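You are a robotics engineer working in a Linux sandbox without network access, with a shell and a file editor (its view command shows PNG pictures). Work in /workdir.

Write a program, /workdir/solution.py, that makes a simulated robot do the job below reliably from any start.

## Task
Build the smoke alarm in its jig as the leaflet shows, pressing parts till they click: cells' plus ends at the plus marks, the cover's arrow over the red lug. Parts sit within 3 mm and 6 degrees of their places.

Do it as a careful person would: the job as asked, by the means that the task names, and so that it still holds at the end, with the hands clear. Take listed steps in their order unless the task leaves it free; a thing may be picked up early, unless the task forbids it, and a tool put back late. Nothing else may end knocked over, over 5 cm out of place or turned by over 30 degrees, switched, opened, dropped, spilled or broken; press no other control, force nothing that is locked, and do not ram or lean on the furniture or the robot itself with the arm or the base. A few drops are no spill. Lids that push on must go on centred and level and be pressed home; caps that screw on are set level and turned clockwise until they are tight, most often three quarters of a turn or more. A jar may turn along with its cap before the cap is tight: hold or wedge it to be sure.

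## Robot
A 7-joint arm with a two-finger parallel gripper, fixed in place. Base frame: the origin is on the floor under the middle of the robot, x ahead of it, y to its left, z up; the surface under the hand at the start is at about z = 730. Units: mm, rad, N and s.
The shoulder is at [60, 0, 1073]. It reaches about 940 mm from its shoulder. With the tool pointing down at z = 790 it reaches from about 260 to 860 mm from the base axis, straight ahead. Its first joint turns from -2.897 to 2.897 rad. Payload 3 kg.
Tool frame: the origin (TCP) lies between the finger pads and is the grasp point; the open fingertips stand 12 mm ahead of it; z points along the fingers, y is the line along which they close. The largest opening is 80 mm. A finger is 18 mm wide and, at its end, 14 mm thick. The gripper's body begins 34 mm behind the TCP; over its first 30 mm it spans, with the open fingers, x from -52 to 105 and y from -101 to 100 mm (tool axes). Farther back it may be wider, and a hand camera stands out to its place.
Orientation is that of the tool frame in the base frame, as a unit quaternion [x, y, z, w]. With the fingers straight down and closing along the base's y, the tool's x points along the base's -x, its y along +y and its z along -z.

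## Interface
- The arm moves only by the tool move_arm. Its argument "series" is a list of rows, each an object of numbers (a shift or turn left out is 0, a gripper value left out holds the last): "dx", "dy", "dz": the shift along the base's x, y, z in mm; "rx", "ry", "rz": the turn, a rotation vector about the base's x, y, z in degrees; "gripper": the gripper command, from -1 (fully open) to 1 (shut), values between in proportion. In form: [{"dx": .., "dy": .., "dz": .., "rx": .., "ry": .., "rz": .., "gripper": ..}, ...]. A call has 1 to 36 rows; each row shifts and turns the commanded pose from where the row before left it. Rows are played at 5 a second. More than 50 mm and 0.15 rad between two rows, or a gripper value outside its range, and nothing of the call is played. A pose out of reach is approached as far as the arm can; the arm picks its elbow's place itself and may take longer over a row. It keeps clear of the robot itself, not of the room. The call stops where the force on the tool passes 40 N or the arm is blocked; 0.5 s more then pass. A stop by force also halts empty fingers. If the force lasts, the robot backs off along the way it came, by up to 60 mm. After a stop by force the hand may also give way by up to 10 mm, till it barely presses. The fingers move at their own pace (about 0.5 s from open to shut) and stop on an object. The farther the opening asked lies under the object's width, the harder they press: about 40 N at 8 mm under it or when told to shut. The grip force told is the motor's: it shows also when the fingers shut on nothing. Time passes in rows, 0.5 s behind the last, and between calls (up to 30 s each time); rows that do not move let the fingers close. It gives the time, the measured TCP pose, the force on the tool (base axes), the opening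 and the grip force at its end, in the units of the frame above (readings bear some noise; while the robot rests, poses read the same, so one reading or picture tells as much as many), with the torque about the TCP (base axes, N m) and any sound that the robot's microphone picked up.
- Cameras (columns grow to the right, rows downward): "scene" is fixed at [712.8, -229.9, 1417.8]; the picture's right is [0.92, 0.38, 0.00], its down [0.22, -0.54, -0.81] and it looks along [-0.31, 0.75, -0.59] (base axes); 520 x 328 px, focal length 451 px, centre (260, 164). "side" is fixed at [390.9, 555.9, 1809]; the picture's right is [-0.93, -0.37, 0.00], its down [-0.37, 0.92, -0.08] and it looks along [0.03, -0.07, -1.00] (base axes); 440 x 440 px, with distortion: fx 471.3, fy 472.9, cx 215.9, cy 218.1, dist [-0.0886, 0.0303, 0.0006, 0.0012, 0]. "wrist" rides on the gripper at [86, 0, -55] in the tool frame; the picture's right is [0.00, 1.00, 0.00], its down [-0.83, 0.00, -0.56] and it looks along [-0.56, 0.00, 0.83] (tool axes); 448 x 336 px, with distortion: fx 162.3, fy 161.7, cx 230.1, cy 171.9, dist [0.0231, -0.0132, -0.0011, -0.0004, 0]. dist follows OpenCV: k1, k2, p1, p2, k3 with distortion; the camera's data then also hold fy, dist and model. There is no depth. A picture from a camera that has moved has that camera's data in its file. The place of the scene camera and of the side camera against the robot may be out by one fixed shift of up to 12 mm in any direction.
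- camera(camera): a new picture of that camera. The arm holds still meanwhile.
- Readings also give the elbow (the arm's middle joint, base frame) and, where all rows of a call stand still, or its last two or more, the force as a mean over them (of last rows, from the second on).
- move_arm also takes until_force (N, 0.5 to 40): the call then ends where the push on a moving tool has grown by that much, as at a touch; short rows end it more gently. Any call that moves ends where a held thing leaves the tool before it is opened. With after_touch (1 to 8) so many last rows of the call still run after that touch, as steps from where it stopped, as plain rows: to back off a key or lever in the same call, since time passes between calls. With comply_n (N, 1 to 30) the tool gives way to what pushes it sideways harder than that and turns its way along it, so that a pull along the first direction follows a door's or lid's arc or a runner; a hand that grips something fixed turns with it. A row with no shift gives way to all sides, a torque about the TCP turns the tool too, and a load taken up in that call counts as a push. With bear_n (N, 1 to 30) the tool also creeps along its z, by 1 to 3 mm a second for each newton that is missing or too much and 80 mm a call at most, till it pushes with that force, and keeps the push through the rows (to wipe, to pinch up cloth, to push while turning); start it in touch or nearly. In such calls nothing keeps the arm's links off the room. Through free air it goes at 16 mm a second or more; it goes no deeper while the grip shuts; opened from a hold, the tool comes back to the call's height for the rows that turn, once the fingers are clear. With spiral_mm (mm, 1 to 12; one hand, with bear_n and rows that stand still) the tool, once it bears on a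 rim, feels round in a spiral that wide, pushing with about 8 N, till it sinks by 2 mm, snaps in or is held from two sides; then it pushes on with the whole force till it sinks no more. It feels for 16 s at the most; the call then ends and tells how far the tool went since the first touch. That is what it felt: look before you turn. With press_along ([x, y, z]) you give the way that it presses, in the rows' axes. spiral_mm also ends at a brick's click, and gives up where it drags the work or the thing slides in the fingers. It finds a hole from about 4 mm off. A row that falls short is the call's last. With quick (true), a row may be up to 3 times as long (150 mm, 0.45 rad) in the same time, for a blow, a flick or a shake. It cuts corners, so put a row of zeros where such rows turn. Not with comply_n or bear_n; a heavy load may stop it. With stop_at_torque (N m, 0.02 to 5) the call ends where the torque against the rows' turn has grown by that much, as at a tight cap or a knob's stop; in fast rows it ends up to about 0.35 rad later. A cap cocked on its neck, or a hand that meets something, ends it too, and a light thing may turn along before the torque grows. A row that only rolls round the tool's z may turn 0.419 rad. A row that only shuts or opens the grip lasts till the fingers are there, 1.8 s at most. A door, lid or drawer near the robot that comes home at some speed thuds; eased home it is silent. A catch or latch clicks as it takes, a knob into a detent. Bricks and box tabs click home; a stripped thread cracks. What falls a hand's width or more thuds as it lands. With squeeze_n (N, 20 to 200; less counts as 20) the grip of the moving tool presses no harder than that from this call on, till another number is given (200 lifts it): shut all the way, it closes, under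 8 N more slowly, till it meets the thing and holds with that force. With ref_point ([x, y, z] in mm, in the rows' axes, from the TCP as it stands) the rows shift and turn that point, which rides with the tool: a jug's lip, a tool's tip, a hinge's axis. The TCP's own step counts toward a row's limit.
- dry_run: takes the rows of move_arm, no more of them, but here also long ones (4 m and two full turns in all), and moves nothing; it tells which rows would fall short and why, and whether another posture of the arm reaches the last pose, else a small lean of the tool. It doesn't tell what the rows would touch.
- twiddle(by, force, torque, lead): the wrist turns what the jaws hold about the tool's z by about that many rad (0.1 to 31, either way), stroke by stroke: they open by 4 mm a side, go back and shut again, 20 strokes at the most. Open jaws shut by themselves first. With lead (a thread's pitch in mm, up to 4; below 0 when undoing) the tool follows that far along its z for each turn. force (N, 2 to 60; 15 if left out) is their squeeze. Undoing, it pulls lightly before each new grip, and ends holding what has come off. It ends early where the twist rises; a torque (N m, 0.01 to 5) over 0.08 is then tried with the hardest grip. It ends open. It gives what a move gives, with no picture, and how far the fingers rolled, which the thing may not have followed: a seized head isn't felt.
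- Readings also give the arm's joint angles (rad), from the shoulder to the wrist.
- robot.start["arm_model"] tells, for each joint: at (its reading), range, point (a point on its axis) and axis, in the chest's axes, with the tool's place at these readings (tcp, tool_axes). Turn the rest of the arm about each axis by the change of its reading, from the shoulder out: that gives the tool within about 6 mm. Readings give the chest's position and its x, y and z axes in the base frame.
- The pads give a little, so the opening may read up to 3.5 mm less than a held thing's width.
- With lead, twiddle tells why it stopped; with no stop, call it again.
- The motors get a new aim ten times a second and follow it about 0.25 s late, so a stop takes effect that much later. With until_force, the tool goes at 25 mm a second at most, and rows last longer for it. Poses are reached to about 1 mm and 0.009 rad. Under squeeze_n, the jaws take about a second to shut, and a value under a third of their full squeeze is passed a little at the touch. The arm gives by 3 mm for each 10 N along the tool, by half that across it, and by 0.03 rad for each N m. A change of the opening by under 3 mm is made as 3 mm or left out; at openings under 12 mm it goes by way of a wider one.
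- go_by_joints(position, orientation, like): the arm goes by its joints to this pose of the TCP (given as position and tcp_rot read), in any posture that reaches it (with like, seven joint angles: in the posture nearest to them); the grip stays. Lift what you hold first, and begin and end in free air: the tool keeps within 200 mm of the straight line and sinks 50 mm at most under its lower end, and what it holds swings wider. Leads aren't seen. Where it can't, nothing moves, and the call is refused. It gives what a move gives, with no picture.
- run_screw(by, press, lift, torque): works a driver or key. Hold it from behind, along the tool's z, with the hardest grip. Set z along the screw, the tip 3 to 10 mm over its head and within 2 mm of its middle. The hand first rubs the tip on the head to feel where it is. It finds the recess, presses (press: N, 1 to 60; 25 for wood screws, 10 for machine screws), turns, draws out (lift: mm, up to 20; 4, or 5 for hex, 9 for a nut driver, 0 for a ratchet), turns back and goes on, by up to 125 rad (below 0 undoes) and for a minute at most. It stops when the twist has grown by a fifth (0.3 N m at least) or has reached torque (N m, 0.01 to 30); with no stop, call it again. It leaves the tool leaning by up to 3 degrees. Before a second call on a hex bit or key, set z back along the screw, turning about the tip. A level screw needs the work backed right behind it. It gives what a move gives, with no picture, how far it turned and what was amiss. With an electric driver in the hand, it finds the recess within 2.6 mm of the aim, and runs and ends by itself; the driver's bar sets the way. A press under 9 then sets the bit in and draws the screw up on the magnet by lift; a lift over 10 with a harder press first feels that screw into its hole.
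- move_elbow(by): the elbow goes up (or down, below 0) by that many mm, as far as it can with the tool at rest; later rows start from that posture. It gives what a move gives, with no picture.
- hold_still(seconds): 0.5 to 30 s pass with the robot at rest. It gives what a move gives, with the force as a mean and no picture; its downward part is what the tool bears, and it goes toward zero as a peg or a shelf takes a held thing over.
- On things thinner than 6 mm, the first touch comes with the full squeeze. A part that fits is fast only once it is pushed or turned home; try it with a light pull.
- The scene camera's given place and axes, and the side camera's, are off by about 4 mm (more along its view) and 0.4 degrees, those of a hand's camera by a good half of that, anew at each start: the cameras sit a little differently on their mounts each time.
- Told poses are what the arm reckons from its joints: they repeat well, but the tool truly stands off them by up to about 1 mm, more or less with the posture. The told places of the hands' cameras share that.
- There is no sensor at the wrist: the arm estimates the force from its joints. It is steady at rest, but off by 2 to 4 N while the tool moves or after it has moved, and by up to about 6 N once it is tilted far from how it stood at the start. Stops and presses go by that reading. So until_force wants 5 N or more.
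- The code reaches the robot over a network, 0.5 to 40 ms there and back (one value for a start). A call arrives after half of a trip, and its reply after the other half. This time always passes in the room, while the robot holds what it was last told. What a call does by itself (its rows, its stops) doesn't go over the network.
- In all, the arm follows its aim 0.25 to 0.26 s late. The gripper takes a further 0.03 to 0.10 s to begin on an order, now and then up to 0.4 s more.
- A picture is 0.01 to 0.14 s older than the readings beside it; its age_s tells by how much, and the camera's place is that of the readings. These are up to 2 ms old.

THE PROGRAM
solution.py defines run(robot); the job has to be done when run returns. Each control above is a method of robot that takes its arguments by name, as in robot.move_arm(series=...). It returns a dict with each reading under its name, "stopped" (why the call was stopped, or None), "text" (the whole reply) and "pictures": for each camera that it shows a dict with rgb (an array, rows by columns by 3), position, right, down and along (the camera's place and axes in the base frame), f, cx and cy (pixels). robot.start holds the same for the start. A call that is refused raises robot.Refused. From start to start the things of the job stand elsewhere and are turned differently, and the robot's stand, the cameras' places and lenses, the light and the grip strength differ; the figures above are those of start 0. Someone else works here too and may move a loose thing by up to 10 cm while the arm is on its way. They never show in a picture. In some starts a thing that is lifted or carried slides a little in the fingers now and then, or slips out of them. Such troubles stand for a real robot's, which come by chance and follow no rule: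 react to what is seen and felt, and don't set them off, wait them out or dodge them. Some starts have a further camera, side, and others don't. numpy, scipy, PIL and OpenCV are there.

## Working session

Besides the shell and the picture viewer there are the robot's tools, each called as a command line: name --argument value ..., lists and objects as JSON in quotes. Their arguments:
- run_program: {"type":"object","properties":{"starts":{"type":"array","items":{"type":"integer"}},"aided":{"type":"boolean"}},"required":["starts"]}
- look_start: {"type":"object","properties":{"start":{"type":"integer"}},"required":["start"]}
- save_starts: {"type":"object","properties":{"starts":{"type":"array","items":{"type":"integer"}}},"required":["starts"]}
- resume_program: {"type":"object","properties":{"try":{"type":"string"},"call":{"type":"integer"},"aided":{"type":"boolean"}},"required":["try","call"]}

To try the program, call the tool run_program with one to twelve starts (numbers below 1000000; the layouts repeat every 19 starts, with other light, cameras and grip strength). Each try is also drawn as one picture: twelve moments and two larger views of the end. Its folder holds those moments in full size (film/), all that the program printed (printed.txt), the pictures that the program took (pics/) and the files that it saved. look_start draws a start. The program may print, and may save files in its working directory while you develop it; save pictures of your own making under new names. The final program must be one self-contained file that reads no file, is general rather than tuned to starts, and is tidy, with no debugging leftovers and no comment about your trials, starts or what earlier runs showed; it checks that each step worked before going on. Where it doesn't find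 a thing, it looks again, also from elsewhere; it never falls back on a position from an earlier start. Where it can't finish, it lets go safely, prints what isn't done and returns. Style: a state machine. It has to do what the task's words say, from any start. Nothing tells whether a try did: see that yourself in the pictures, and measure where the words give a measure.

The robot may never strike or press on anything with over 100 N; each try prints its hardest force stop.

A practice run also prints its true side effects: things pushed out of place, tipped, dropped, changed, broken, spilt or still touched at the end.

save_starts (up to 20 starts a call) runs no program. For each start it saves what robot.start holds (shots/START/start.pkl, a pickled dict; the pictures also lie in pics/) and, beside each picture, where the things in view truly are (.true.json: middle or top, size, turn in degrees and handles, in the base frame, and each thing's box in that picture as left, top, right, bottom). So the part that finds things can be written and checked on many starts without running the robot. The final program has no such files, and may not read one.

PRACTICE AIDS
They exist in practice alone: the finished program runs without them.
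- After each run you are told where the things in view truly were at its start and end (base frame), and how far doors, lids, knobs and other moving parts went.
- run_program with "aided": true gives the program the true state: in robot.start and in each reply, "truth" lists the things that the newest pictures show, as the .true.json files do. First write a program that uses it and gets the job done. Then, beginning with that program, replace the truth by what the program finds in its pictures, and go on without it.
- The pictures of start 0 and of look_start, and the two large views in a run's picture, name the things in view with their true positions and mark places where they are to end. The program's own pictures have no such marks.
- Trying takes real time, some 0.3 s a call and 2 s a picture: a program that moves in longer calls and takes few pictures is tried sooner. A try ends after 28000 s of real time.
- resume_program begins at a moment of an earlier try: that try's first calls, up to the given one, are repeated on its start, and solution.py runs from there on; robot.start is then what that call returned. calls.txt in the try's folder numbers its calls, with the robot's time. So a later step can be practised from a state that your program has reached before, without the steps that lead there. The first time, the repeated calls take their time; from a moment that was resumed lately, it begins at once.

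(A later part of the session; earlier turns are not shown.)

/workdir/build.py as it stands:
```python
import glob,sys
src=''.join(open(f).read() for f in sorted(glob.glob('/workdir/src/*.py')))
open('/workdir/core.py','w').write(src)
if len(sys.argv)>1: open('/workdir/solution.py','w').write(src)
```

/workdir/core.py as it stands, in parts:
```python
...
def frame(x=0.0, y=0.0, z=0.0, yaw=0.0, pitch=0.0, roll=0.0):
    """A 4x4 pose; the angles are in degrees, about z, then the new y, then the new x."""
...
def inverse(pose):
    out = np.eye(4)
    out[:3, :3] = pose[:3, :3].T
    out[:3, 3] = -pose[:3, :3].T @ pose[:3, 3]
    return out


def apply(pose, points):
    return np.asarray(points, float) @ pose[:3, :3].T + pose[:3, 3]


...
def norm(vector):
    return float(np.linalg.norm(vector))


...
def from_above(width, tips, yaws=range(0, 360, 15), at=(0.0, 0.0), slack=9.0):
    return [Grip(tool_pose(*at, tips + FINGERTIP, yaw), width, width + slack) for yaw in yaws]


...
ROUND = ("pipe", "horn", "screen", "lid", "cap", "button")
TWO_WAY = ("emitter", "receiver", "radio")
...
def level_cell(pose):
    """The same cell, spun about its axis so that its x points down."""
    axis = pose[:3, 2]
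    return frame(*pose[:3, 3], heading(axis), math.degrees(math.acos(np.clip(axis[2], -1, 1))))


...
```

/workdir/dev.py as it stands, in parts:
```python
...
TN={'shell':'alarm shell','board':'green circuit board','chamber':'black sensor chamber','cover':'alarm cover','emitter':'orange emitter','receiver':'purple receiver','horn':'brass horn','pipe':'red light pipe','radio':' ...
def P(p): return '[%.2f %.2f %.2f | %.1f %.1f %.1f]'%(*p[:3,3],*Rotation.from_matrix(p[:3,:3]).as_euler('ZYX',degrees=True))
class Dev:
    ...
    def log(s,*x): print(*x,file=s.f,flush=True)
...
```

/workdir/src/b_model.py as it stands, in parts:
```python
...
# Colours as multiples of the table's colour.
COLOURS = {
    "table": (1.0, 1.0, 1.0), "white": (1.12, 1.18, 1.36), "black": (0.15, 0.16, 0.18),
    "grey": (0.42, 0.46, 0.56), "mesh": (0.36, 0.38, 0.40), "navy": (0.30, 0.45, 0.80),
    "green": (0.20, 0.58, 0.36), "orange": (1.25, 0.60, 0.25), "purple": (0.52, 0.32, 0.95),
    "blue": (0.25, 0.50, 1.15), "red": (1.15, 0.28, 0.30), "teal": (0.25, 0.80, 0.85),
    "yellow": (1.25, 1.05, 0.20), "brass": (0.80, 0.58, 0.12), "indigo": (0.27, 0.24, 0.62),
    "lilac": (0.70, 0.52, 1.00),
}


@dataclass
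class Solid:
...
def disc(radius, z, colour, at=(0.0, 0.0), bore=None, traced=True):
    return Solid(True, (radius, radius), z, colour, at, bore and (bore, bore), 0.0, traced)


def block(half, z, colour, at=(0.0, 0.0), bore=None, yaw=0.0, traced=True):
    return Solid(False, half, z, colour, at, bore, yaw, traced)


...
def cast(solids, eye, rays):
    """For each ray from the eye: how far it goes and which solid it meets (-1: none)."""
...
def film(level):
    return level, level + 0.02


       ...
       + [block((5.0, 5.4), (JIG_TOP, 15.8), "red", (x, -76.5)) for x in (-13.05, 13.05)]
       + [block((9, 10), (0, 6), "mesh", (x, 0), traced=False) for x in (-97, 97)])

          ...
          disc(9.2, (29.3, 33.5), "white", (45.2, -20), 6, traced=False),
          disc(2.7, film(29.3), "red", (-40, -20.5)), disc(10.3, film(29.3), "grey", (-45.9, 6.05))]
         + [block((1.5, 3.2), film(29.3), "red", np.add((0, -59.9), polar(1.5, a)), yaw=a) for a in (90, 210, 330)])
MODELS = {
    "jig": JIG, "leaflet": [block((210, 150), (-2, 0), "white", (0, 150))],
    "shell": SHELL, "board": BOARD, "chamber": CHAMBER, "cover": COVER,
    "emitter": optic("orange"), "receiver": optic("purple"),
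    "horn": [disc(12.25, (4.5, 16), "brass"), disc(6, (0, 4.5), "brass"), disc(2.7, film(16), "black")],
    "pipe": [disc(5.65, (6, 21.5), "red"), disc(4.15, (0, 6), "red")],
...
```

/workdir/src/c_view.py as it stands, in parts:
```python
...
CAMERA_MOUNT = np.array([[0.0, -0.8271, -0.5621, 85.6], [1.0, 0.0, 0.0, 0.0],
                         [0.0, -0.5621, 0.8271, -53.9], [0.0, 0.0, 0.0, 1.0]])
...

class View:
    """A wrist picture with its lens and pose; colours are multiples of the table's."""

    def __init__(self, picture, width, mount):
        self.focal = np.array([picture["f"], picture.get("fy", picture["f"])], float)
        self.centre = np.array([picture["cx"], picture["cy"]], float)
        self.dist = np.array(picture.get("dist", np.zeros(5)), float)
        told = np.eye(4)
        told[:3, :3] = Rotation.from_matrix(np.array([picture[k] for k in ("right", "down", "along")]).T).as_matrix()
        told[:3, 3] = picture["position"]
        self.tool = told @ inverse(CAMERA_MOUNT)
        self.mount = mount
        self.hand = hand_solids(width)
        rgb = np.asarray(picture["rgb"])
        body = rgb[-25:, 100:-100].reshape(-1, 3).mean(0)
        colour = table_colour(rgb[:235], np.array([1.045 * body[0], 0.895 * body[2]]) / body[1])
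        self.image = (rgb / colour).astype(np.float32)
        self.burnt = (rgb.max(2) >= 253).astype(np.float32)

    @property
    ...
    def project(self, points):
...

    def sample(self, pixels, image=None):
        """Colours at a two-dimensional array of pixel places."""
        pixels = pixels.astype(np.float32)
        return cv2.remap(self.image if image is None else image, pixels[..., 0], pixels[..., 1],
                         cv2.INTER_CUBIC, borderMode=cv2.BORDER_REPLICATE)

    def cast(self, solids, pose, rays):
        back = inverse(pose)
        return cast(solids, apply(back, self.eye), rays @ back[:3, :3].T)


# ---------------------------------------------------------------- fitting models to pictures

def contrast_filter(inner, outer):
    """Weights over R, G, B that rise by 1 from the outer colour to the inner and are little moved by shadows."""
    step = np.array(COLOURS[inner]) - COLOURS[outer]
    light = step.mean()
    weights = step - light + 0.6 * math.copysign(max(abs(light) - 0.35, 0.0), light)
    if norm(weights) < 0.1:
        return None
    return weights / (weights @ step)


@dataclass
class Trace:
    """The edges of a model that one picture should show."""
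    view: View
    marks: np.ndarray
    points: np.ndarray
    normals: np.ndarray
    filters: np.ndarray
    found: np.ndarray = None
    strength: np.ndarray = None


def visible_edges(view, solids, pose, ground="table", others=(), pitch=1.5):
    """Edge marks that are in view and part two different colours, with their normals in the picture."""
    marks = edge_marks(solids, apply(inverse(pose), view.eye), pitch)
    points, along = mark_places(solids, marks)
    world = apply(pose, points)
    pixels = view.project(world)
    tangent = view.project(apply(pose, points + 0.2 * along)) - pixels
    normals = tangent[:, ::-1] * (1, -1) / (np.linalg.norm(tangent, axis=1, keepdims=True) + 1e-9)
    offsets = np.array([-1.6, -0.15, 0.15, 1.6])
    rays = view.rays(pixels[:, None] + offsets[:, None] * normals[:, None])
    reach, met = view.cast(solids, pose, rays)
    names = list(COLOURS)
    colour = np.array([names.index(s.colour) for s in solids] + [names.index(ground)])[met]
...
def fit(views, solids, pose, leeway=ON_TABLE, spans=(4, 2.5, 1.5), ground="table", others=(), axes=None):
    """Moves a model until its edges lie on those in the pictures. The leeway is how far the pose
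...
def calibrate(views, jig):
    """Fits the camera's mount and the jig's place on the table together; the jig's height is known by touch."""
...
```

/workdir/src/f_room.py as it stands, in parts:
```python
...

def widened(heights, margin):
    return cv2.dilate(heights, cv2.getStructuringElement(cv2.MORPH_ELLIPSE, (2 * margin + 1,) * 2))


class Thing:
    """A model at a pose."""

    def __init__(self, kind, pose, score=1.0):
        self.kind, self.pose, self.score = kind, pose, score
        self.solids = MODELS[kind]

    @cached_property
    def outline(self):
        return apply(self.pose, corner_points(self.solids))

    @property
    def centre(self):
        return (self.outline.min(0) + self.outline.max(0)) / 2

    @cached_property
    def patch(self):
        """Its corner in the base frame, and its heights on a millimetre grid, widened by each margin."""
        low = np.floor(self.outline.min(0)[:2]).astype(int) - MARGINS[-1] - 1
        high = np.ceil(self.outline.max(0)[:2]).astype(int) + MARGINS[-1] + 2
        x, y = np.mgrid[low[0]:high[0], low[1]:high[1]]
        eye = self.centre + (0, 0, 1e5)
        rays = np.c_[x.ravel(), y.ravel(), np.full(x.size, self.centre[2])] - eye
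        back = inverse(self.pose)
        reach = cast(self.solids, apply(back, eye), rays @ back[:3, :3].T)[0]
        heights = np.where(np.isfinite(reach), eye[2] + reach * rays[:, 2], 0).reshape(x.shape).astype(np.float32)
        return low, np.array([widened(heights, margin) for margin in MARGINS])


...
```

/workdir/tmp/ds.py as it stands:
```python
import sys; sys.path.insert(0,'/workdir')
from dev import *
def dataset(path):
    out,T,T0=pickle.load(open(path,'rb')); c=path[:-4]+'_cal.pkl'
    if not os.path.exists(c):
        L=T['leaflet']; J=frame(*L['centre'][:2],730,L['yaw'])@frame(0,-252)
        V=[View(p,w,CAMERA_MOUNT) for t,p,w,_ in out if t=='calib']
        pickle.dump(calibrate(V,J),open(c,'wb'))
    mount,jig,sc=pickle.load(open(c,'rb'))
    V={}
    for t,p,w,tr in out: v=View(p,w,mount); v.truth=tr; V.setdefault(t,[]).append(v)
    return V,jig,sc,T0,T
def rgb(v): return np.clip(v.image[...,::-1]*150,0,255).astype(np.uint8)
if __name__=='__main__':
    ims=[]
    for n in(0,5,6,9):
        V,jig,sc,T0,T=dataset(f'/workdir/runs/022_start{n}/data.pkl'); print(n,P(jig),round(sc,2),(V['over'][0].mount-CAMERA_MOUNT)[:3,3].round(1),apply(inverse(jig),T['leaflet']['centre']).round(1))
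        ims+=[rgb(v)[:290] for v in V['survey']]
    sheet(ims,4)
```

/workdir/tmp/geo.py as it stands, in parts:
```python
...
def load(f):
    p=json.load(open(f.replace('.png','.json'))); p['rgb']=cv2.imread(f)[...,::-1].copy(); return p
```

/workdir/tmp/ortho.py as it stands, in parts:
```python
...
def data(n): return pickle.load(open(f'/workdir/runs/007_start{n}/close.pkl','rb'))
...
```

View /workdir/tmp/a.png

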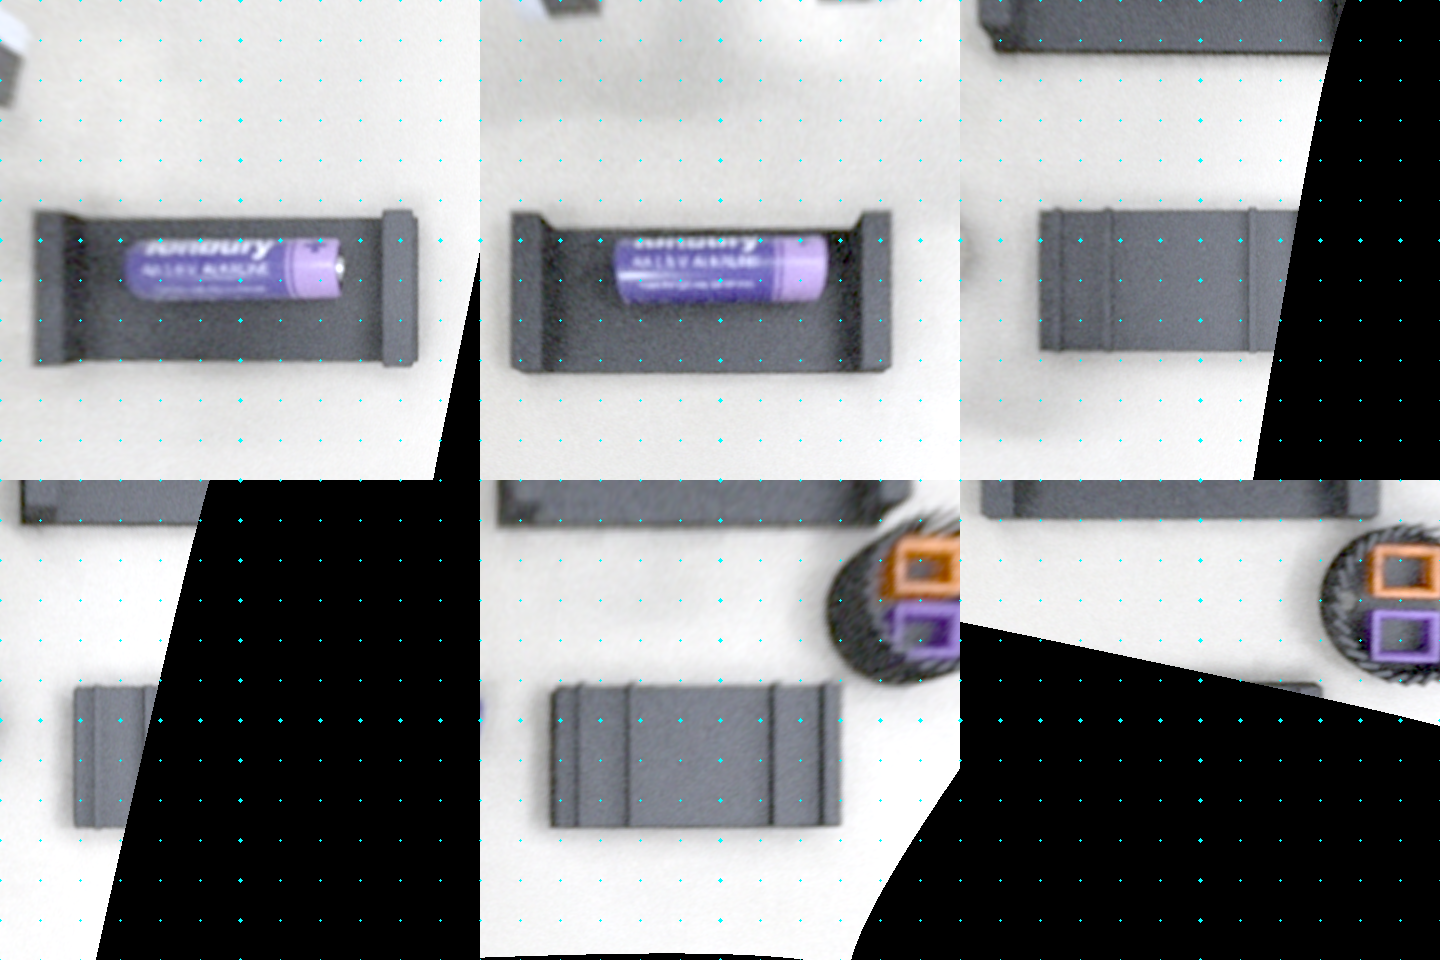

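```bash
cd /workdir && python3 - <<'EOF'
s=open('src/b_model.py').read()
a=s.index('COLOURS = {'); b=s.index('@dataclass')
s=s[:a]+'''COLOURS = {
    "table": (1.0, 1.0, 1.0), "white": (1.05, 1.12, 1.30), "black": (0.14, 0.148, 0.17),
    "grey": (0.42, 0.46, 0.56), "mesh": (0.37, 0.37, 0.38), "navy": (0.31, 0.43, 0.68),
    "green": (0.23, 0.53, 0.37), "orange": (1.12, 0.59, 0.28), "purple": (0.50, 0.36, 0.90),
    "blue": (0.26, 0.50, 1.05), "red": (1.0, 0.31, 0.31), "teal": (0.29, 0.73, 0.77),
    "yellow": (1.12, 0.96, 0.24), "brass": (0.85, 0.69, 0.23), "indigo": (0.28, 0.26, 0.56),
    "lilac": (0.72, 0.53, 1.02), "paper": (1.12, 1.16, 1.25),
}


'''+s[b:]
s=s.replace('''"leaflet": [block((210, 150), (-2, 0), "white", (0, 150))],''','''"leaflet": [block((210, 150), (-2, 0), "paper", (0, 150))],
    "stand": [block((47.5, 19.2), (0, 3), "black")] + [block((4, 19.2), (3, 11), "black", (x, 0)) for x in (-43.5, 43.5)],
    "rest": [block((35.5, 17.5), (0, 6.5), "black")],''')
s=s.replace('''"mesh", (x, 0), traced=False) for x in (-97, 97)''','''"white", (x, 0), traced=False) for x in (-97, 97)''')
s=s.replace('disc(10.3, film(29.3), "grey"','disc(10.3, film(29.3), "print"').replace('"paper": (1.12, 1.16, 1.25),','"paper": (1.12, 1.16, 1.25), "print": (0.62, 0.66, 0.77),')
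open('src/b_model.py','w').write(s)
s=open('src/c_view.py').read()
s=s.replace('''        self.burnt = (rgb.max(2) >= 253).astype(np.float32)
''','''        self.likenesses = {}
''')
s=s.replace('''        return cast(solids, apply(back, self.eye), rays @ back[:3, :3].T)
''','''        return cast(solids, apply(back, self.eye), rays @ back[:3, :3].T)

    def render(self, solids, pose, outline=None):
        """For each pixel, which of the solids it shows (-1: none)."""
        height, width = self.image.shape[:2]
        low, high = np.zeros(2, int), np.array([width, height])
        if outline is not None:
            pixels = self.project(outline)
            low, high = (np.clip(corner, 0, high).astype(int) for corner in (pixels.min(0) - 2, pixels.max(0) + 3))
        shown = np.full((height, width), -1)
        if (high > low).all():
            step = 1 + (high - low).max() // 110
            y, x = np.mgrid[low[1]:high[1]:step, low[0]:high[0]:step] + (step - 1) / 2
            met = self.cast(solids, pose, self.rays(np.c_[x.ravel(), y.ravel()]))[1].reshape(x.shape)
            window = shown[low[1]:high[1], low[0]:high[0]]
            window[:] = met.repeat(step, 0).repeat(step, 1)[:window.shape[0], :window.shape[1]]
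        return shown

    @cached_property
    def unblocked(self):
        """1 where the hand leaves the view free, else 0."""
        return 1 - widened((self.render(self.hand, self.tool) >= 0).astype(np.float32), 5)

    @cached_property
    def shades(self):
        return split_colours(cv2.GaussianBlur(self.image, (0, 0), 0.7))

    def likeness(self, colour):
        """How much each pixel looks like a colour, in light or shade and under more or less sheen."""
        if colour not in self.likenesses:
            tint, light = self.shades
            own_tint, own_light = split_colours(np.array(COLOURS[colour], np.float32))
            share = np.clip(tint @ own_tint / (own_tint @ own_tint + 1e-6), 0.7, 1.4)
            off = np.linalg.norm(tint - share[..., None] * own_tint, axis=-1)
            off /= 0.028 + 0.11 * norm(own_tint) + 0.011 * np.exp(-light)
            dim = np.maximum(np.abs(light - own_light + 0.15) - 0.35, 0) / 0.22
            self.likenesses[colour] = np.exp(-0.5 * (off ** 2 + dim ** 2)).astype(np.float32)
        return self.likenesses[colour]
''')
s=s.replace('''class View:''','''def split_colours(colours):
    """Tint and lightness, both on a logarithmic scale."""
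    logs = np.log(np.maximum(colours, 0) + 0.04)
    light = logs.mean(-1)
    return logs - light[..., None], light


def widened(image, margin):
    return cv2.dilate(image, cv2.getStructuringElement(cv2.MORPH_ELLIPSE, (2 * margin + 1,) * 2))


class View:''')
open('src/c_view.py','w').write(s)
s=open('src/f_room.py').read()
s=s.replace('''def widened(heights, margin):
    return cv2.dilate(heights, cv2.getStructuringElement(cv2.MORPH_ELLIPSE, (2 * margin + 1,) * 2))


''','')
open('src/f_room.py','w').write(s)
EOF
cat > src/h_find.py <<'EOF'

# ---------------------------------------------------------------- finding things in pictures

ON_SIDE, ON_EDGE, UPSIDE_DOWN = frame(pitch=90), frame(pitch=90) @ frame(yaw=90), frame(pitch=180)
USUAL_LAYS = {"cell": [ON_SIDE], "pipe": [ON_SIDE, frame()],
              **{kind: [ON_SIDE, frame()] for kind in TWO_WAY}}
OTHER_LAYS = {"cell": [], "shell": [], "cover": [], "board": [UPSIDE_DOWN], "stand": [], "rest": [], "jig": [],
              "pipe": [UPSIDE_DOWN], **{kind: [ON_EDGE, UPSIDE_DOWN] for kind in TWO_WAY}}
SUPPORTS = ("jig", "stand", "rest")
PROPPED = ("board", "cell")
JITTER = np.vstack([np.zeros(6), np.random.default_rng(0).normal(size=(39, 6))])


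def lays_of(kind, all_ways):
    return USUAL_LAYS.get(kind, [frame()]) + (OTHER_LAYS.get(kind, [UPSIDE_DOWN, ON_SIDE]) if all_ways else [])


def thinned(points, count):
    return points[np.random.default_rng(0).permutation(len(points))[:count]]


class Template:
    """What a thing that lies one way looks like from above: points of each colour, and points around it."""

    def __init__(self, kind, lay):
        thing = Thing(kind, lay)
        self.colour = thing.solids[0].colour
        low, high = thing.outline.min(0), thing.outline.max(0)
        self.height = high[2] - low[2]
        gap = 2.5 + 0.25 * self.height
        x, y = np.mgrid[low[0] - 2 * gap:high[0] + 2 * gap, low[1] - 2 * gap:high[1] + 2 * gap]
        heights, met = thing.from_above(x, y)
        points = np.stack([x, y, np.where(met < 0, low[2] + self.height / 2, heights)], -1)
        colours = np.array([solid.colour for solid in thing.solids] + ["table"])[met]
        origin = np.r_[points[colours == self.colour].mean(0)[:2], low[2]]
        self.pose = frame(*-origin) @ lay
        self.size = math.sqrt((colours == self.colour).sum() / math.pi)
        self.patches = []
        for colour in set(colours.ravel()) - {"table"}:
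            region = colours == colour
            core = ndimage.binary_erosion(region)
            weight = 1.0 if colour == self.colour else 0.5
            self.patches.append((colour, weight, thinned(points[core if core.sum() > 12 else region] - origin, int(80 * weight))))
        distance = ndimage.distance_transform_edt(met < 0)
        self.around = thinned(points[(distance > gap) & (distance < 1.6 * gap)] - origin, 60)
        self.round = kind in ROUND and abs(lay[2, 2]) > 0.9


@lru_cache(maxsize=None)
def templates(kind, all_ways):
    return [Template(kind, lay) for lay in lays_of(kind, all_ways)]


class Evidence:
    """Pictures of the table, and what is still unexplained in them."""

    def __init__(self, views, table):
        self.views, self.table = views, table
        self.explained = [np.zeros(view.image.shape[:2], np.float32) for view in views]
        self.known = []
        self.maps = {}

    def claim(self, thing, supports=False):
        """Takes a thing as found. Where it may support others, only its own colours are explained."""
        self.known.append(thing)
        self.maps.clear()
        for view, explained in zip(self.views, self.explained):
            shown = view.render(thing.solids, thing.pose, thing.outline)
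            if not supports:
                np.maximum(explained, widened((shown >= 0).astype(np.float32), 1), out=explained)
            for colour in {solid.colour for solid in thing.solids} if (shown >= 0).any() else ():
                region = np.isin(shown, [k for k, solid in enumerate(thing.solids) if solid.colour == colour])
                np.maximum(explained, widened(region.astype(np.float32), 2) * view.likeness(colour), out=explained)

    def map(self, index, colour, palette):
        """The likeness to a colour, as against the thing's other colours and what is explained."""
        if (index, colour, palette) not in self.maps:
            view = self.views[index]
            like = view.likeness(colour)
            rivals = sum(view.likeness(other) for other in palette) + 0.12
            self.maps[index, colour, palette] = like / rivals * (like > self.explained[index])
        return self.maps[index, colour, palette]

    def seen(self, points, colour, palette, indices):
        """How much a two-dimensional array of points looks like a colour, over the pictures that show them."""
        total, weights = 0.0, 1e-3
        for index in indices:
            view = self.views[index]
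            pixels = view.project(points)
            weight = view.inside(pixels) * view.sample(pixels, view.unblocked, cv2.INTER_NEAREST)
            weight = weight * np.minimum((view.eye[2] - self.table) ** 2 / ((points - view.eye) ** 2).sum(-1), 0.8)
            total = total + weight * view.sample(pixels, self.map(index, colour, palette), cv2.INTER_LINEAR)
            weights = weights + weight
        return total / weights

    def best_views(self, point, count=3):
        def shows(view):
            pixel = view.project(point)
            return view.inside(pixel) and view.unblocked[int(pixel[1]), int(pixel[0])]
        indices = [index for index, view in enumerate(self.views) if shows(view)]
        return sorted(indices, key=lambda index: norm(self.views[index].eye - point))[:count]

    def candidates(self, template, palette, area, count):
        """The places in an area where a blob of the template's colour and size is seen."""
        pitch = float(np.clip(template.size / 3, 2, 6))
        points, allowed = area.grid(pitch, self.table + 0.7 * template.height)
        seen = (self.seen(points, template.colour, palette, range(len(self.views))) * allowed).astype(np.float32)
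        inner, outer = (cv2.GaussianBlur(seen, (0, 0), k * template.size / pitch) for k in (0.6, 1.5))
        response = inner - 0.8 * outer
        peaks = (response == ndimage.maximum_filter(response, 5)) & (response > 0.06)
        return points[peaks][np.argsort(-response[peaks])[:count]]

    def match(self, template, palette, places, indices):
        """Scores rows of (x, y, z, yaw, pitch, roll) by how well the template's colours are seen there."""
        turns = Rotation.from_euler("ZYX", places[:, 3:], degrees=True).as_matrix().transpose(0, 2, 1)

        def mean(points, colour):
            return self.seen(points @ turns + places[:, None, :3], colour, palette, indices).mean(1)

        inside = sum(weight * mean(points, colour) for colour, weight, points in template.patches)
        return inside / sum(patch[1] for patch in template.patches) - 0.6 * mean(template.around, template.colour)

    def climb(self, template, palette, place, steps, indices):
        for scale in (1.0, 0.7, 0.5, 0.3):
            places = place + JITTER * steps * scale
            scores = self.match(template, palette, places, indices)
            place = places[scores.argmax()]
        return scores.max(), place

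    def guesses(self, kind, template, palette, point, propped):
        """The best-matching poses of a template near a point, for two of its turns, with their scores."""
        indices = self.best_views(point)
        if not indices:
            return []
        shift = 1.5 + 0.12 * template.size
        steps = np.array([shift, shift, 0, 0 if template.round else 5, 0, 0])
        place = np.r_[point[:2], self.table, 0, 0, 0]
        if template.size > 50:
            place = self.climb(template, palette, place, steps, indices)[1]
        yaws = np.arange(0, 1 if template.round else 360, 3 if template.size > 30 else 10)
        places = place + np.outer(yaws, (0, 0, 0, 1, 0, 0))
        scores = self.match(template, palette, places, indices)
        tops = np.flatnonzero(scores == ndimage.maximum_filter1d(scores, max(1, len(yaws) // 6), mode="wrap"))
        found = []
        for place in places[tops[np.argsort(-scores[tops])[:2]]]:
            score, place = self.climb(template, palette, place, steps, indices)
            if propped:
                score, place = self.climb(template, palette, place + (0, 0, 4, 0, 0, 0), (2, 2, 3, 3, 3, 3), indices)
            found.append((score, frame(*place) @ template.pose))
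        return found

    def fitted(self, kind, pose, propped):
        thing = Thing(kind, pose)
        views = [self.views[index] for index in self.best_views(thing.centre)]
        others = [(other.solids, other.pose) for other in self.known
                  if other.kind != "leaflet" and norm(other.centre - thing.centre) < 130]
        return fit(views, thing.solids, pose, (3, 3, 3, 6, 6, 8) if propped else (3, 3, 0, 0, 0, 8),
                   ground=ground_of(kind), others=others)

    def find(self, kind, area, all_ways=False, propped=None, tried=3):
        """The best find of a kind of thing in an area, scored from 0 to 1; None if there is no trace of it."""
        propped = kind in PROPPED if propped is None else propped
        palette = tuple({solid.colour for solid in MODELS[kind]} | {"table"})
        ways = templates(kind, all_ways)
        guesses = [guess for point in self.candidates(ways[0], palette, area, 4) for template in ways
                   for guess in self.guesses(kind, template, palette, point, propped)]
        guesses.sort(key=lambda guess: -guess[0])
        finds = []
        for score, pose in guesses[:tried]:
            if score > 0.6 * guesses[0][0] > 0.05:
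                pose, edges = self.fitted(kind, pose, propped)
                finds.append(Thing(kind, level_cell(pose) if kind == "cell" else pose, (score + edges) / 2))
                finds[-1].parts = (score, edges)
        return max(finds, key=lambda thing: thing.score, default=None)


def ground_of(kind):
    """The colour taken to lie behind a thing's outline; a cell may lie on light or dark."""
    return "mesh" if kind == "cell" else "table"


@dataclass
class Area:
    """A rectangle on the table, given in a frame."""
    pose: np.ndarray
    x: tuple
    y: tuple

    def grid(self, pitch, height):
        """Its points at a height, and which of them lie within the arm's reach."""
        x, y = np.mgrid[self.x[0]:self.x[1]:pitch, self.y[0]:self.y[1]:pitch]
        points = apply(self.pose, np.stack([x, y, 0 * x], -1))
        points[..., 2] = height
        radius = np.linalg.norm(points[..., :2], axis=-1)
        return points, (radius > 300) & (radius < 930)


def around(point, half):
    return Area(frame(*point), (-half, half), (-half, half))
EOF
python3 - <<'EOF'
s=open('/workdir/src/f_room.py').read()
a=s.index("        eye = self.centre + (0, 0, 1e5)"); b=s.index("        return low, np.array([widened")
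s=s[:a]+"        heights = self.from_above(x, y)[0].astype(np.float32)\n"+s[b:]
s=s.replace('''    @cached_property
    def patch(self):''','''    def from_above(self, x, y):
        """Its heights over a grid (0 beside it), and which solid is on top there."""
        eye = self.centre + (0, 0, 1e5)
        rays = np.c_[x.ravel(), y.ravel(), np.full(x.size, self.centre[2])] - eye
        back = inverse(self.pose)
        reach, met = cast(self.solids, apply(back, eye), rays @ back[:3, :3].T)
        return np.where(met >= 0, eye[2] + reach * rays[:, 2], 0).reshape(x.shape), met.reshape(x.shape)

    @cached_property
    def patch(self):''')
open('/workdir/src/f_room.py','w').write(s)
s=open('/workdir/src/c_view.py').read()
s=s.replace('''    def sample(self, pixels, image=None):''','''    def sample(self, pixels, image=None, method=cv2.INTER_CUBIC):''').replace("cv2.INTER_CUBIC, borderMode","method, borderMode")
open('/workdir/src/c_view.py','w').write(s)
EOF
python3 build.py; cat > tmp/t5.py <<'EOF'
from ds import *
import time
def truth_of(kind,T0,t):
    c=[u for u in T0 if u['name']==TN.get(kind)]
    if not c: return None
    return min(c,key=lambda u:norm(np.array(u['centre'])-t.centre))
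for n in(0,5,6,9):
    out,T,T0=pickle.load(open(f'/workdir/runs/022_start{n}/data.pkl','rb'))
    V=[View(p,w,CAMERA_MOUNT) for t,p,w,_ in out]; tags=[o[0] for o in out]
    for v,tag in zip(V,tags):
        if tag in('scan','over'):
            t0=time.time(); j=Evidence([v],730).find('jig',around((0,0,0),930)); print(n,tag,j and (P(j.pose),np.round(j.parts,2)),round(time.time()-t0,2))
    C=[v for v,t in zip(V,tags) if t=='calib']; m,J,sc=calibrate(C,j.pose); print(P(J),sc); pickle.dump((m,J,sc),open(f'/workdir/runs/022_start{n}/data_cal.pkl','wb'))
EOF
cd tmp; python3 t5.py
```

```text
0 scan ('[443.36 526.83 730.00 | -45.3 0.0 0.0]', array([0.68, 0.79])) 0.1
0 scan ('[443.81 527.78 730.00 | -44.9 0.0 0.0]', array([0.71, 0.78])) 0.13
0 scan ('[442.70 526.22 730.00 | -45.2 0.0 0.0]', array([0.71, 0.75])) 0.11
0 over ('[444.87 530.80 730.00 | -45.3 0.0 0.0]', array([0.78, 0.62])) 0.08
[444.35 529.40 730.00 | -45.0 0.0 0.0] 0.7730477376653441
5 scan ('[478.04 489.37 730.00 | -45.1 0.0 0.0]', array([0.69, 0.74])) 0.1
5 scan ('[482.15 496.37 730.00 | -45.5 0.0 0.0]', array([0.58, 0.82])) 0.13
5 scan ('[473.76 493.33 730.00 | -45.2 0.0 0.0]', array([0.65, 0.69])) 0.11
5 over ('[481.15 491.85 730.00 | -45.6 0.0 0.0]', array([0.79, 0.61])) 0.1
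[481.27 493.44 730.00 | -45.1 0.0 0.0] 0.7738438809616186
6 scan ('[534.91 8.49 730.00 | -90.1 0.0 0.0]', array([0.74, 0.81])) 0.1
6 scan ('[541.01 10.16 730.00 | -89.7 0.0 0.0]', array([0.73, 0.73])) 0.13
6 scan ('[528.96 -0.03 730.00 | -178.6 0.0 0.0]', array([0.38, 0.18])) 0.12
6 over ('[537.86 9.28 730.00 | -89.8 0.0 0.0]', array([0.81, 0.8 ])) 0.08
[539.86 10.93 730.00 | -89.8 0.0 0.0] 0.8047119903456861
9 scan ('[372.26 456.47 730.00 | -45.0 0.0 0.0]', array([0.71, 0.91])) 0.09
9 scan ('[376.79 459.62 730.00 | -45.0 0.0 0.0]', array([0.76, 0.95])) 0.13
9 scan ('[372.23 460.57 730.00 | -45.0 0.0 0.0]', array([0.72, 0.92])) 0.12
9 over ('[372.85 457.26 730.00 | -45.1 0.0 0.0]', array([0.81, 0.9 ])) 0.1
[374.41 459.06 730.00 | -45.1 0.0 0.0] 0.8201139442088466
```

```bash
cd /workdir && ls && wc -l src/*.py
```

```text
__pycache__
build.py
core.py
dev.py
dev2.py
lib.py
pics
runs
sh.py
shots
solution.py
src
start0
tmp
   63 src/a_base.py
  184 src/b_model.py
  293 src/c_view.py
   65 src/d_kin.py
  111 src/e_arm.py
  106 src/f_room.py
   98 src/g_grips.py
  199 src/h_find.py
  104 src/i_bench.py
  115 src/k_job.py
 1338 total
```

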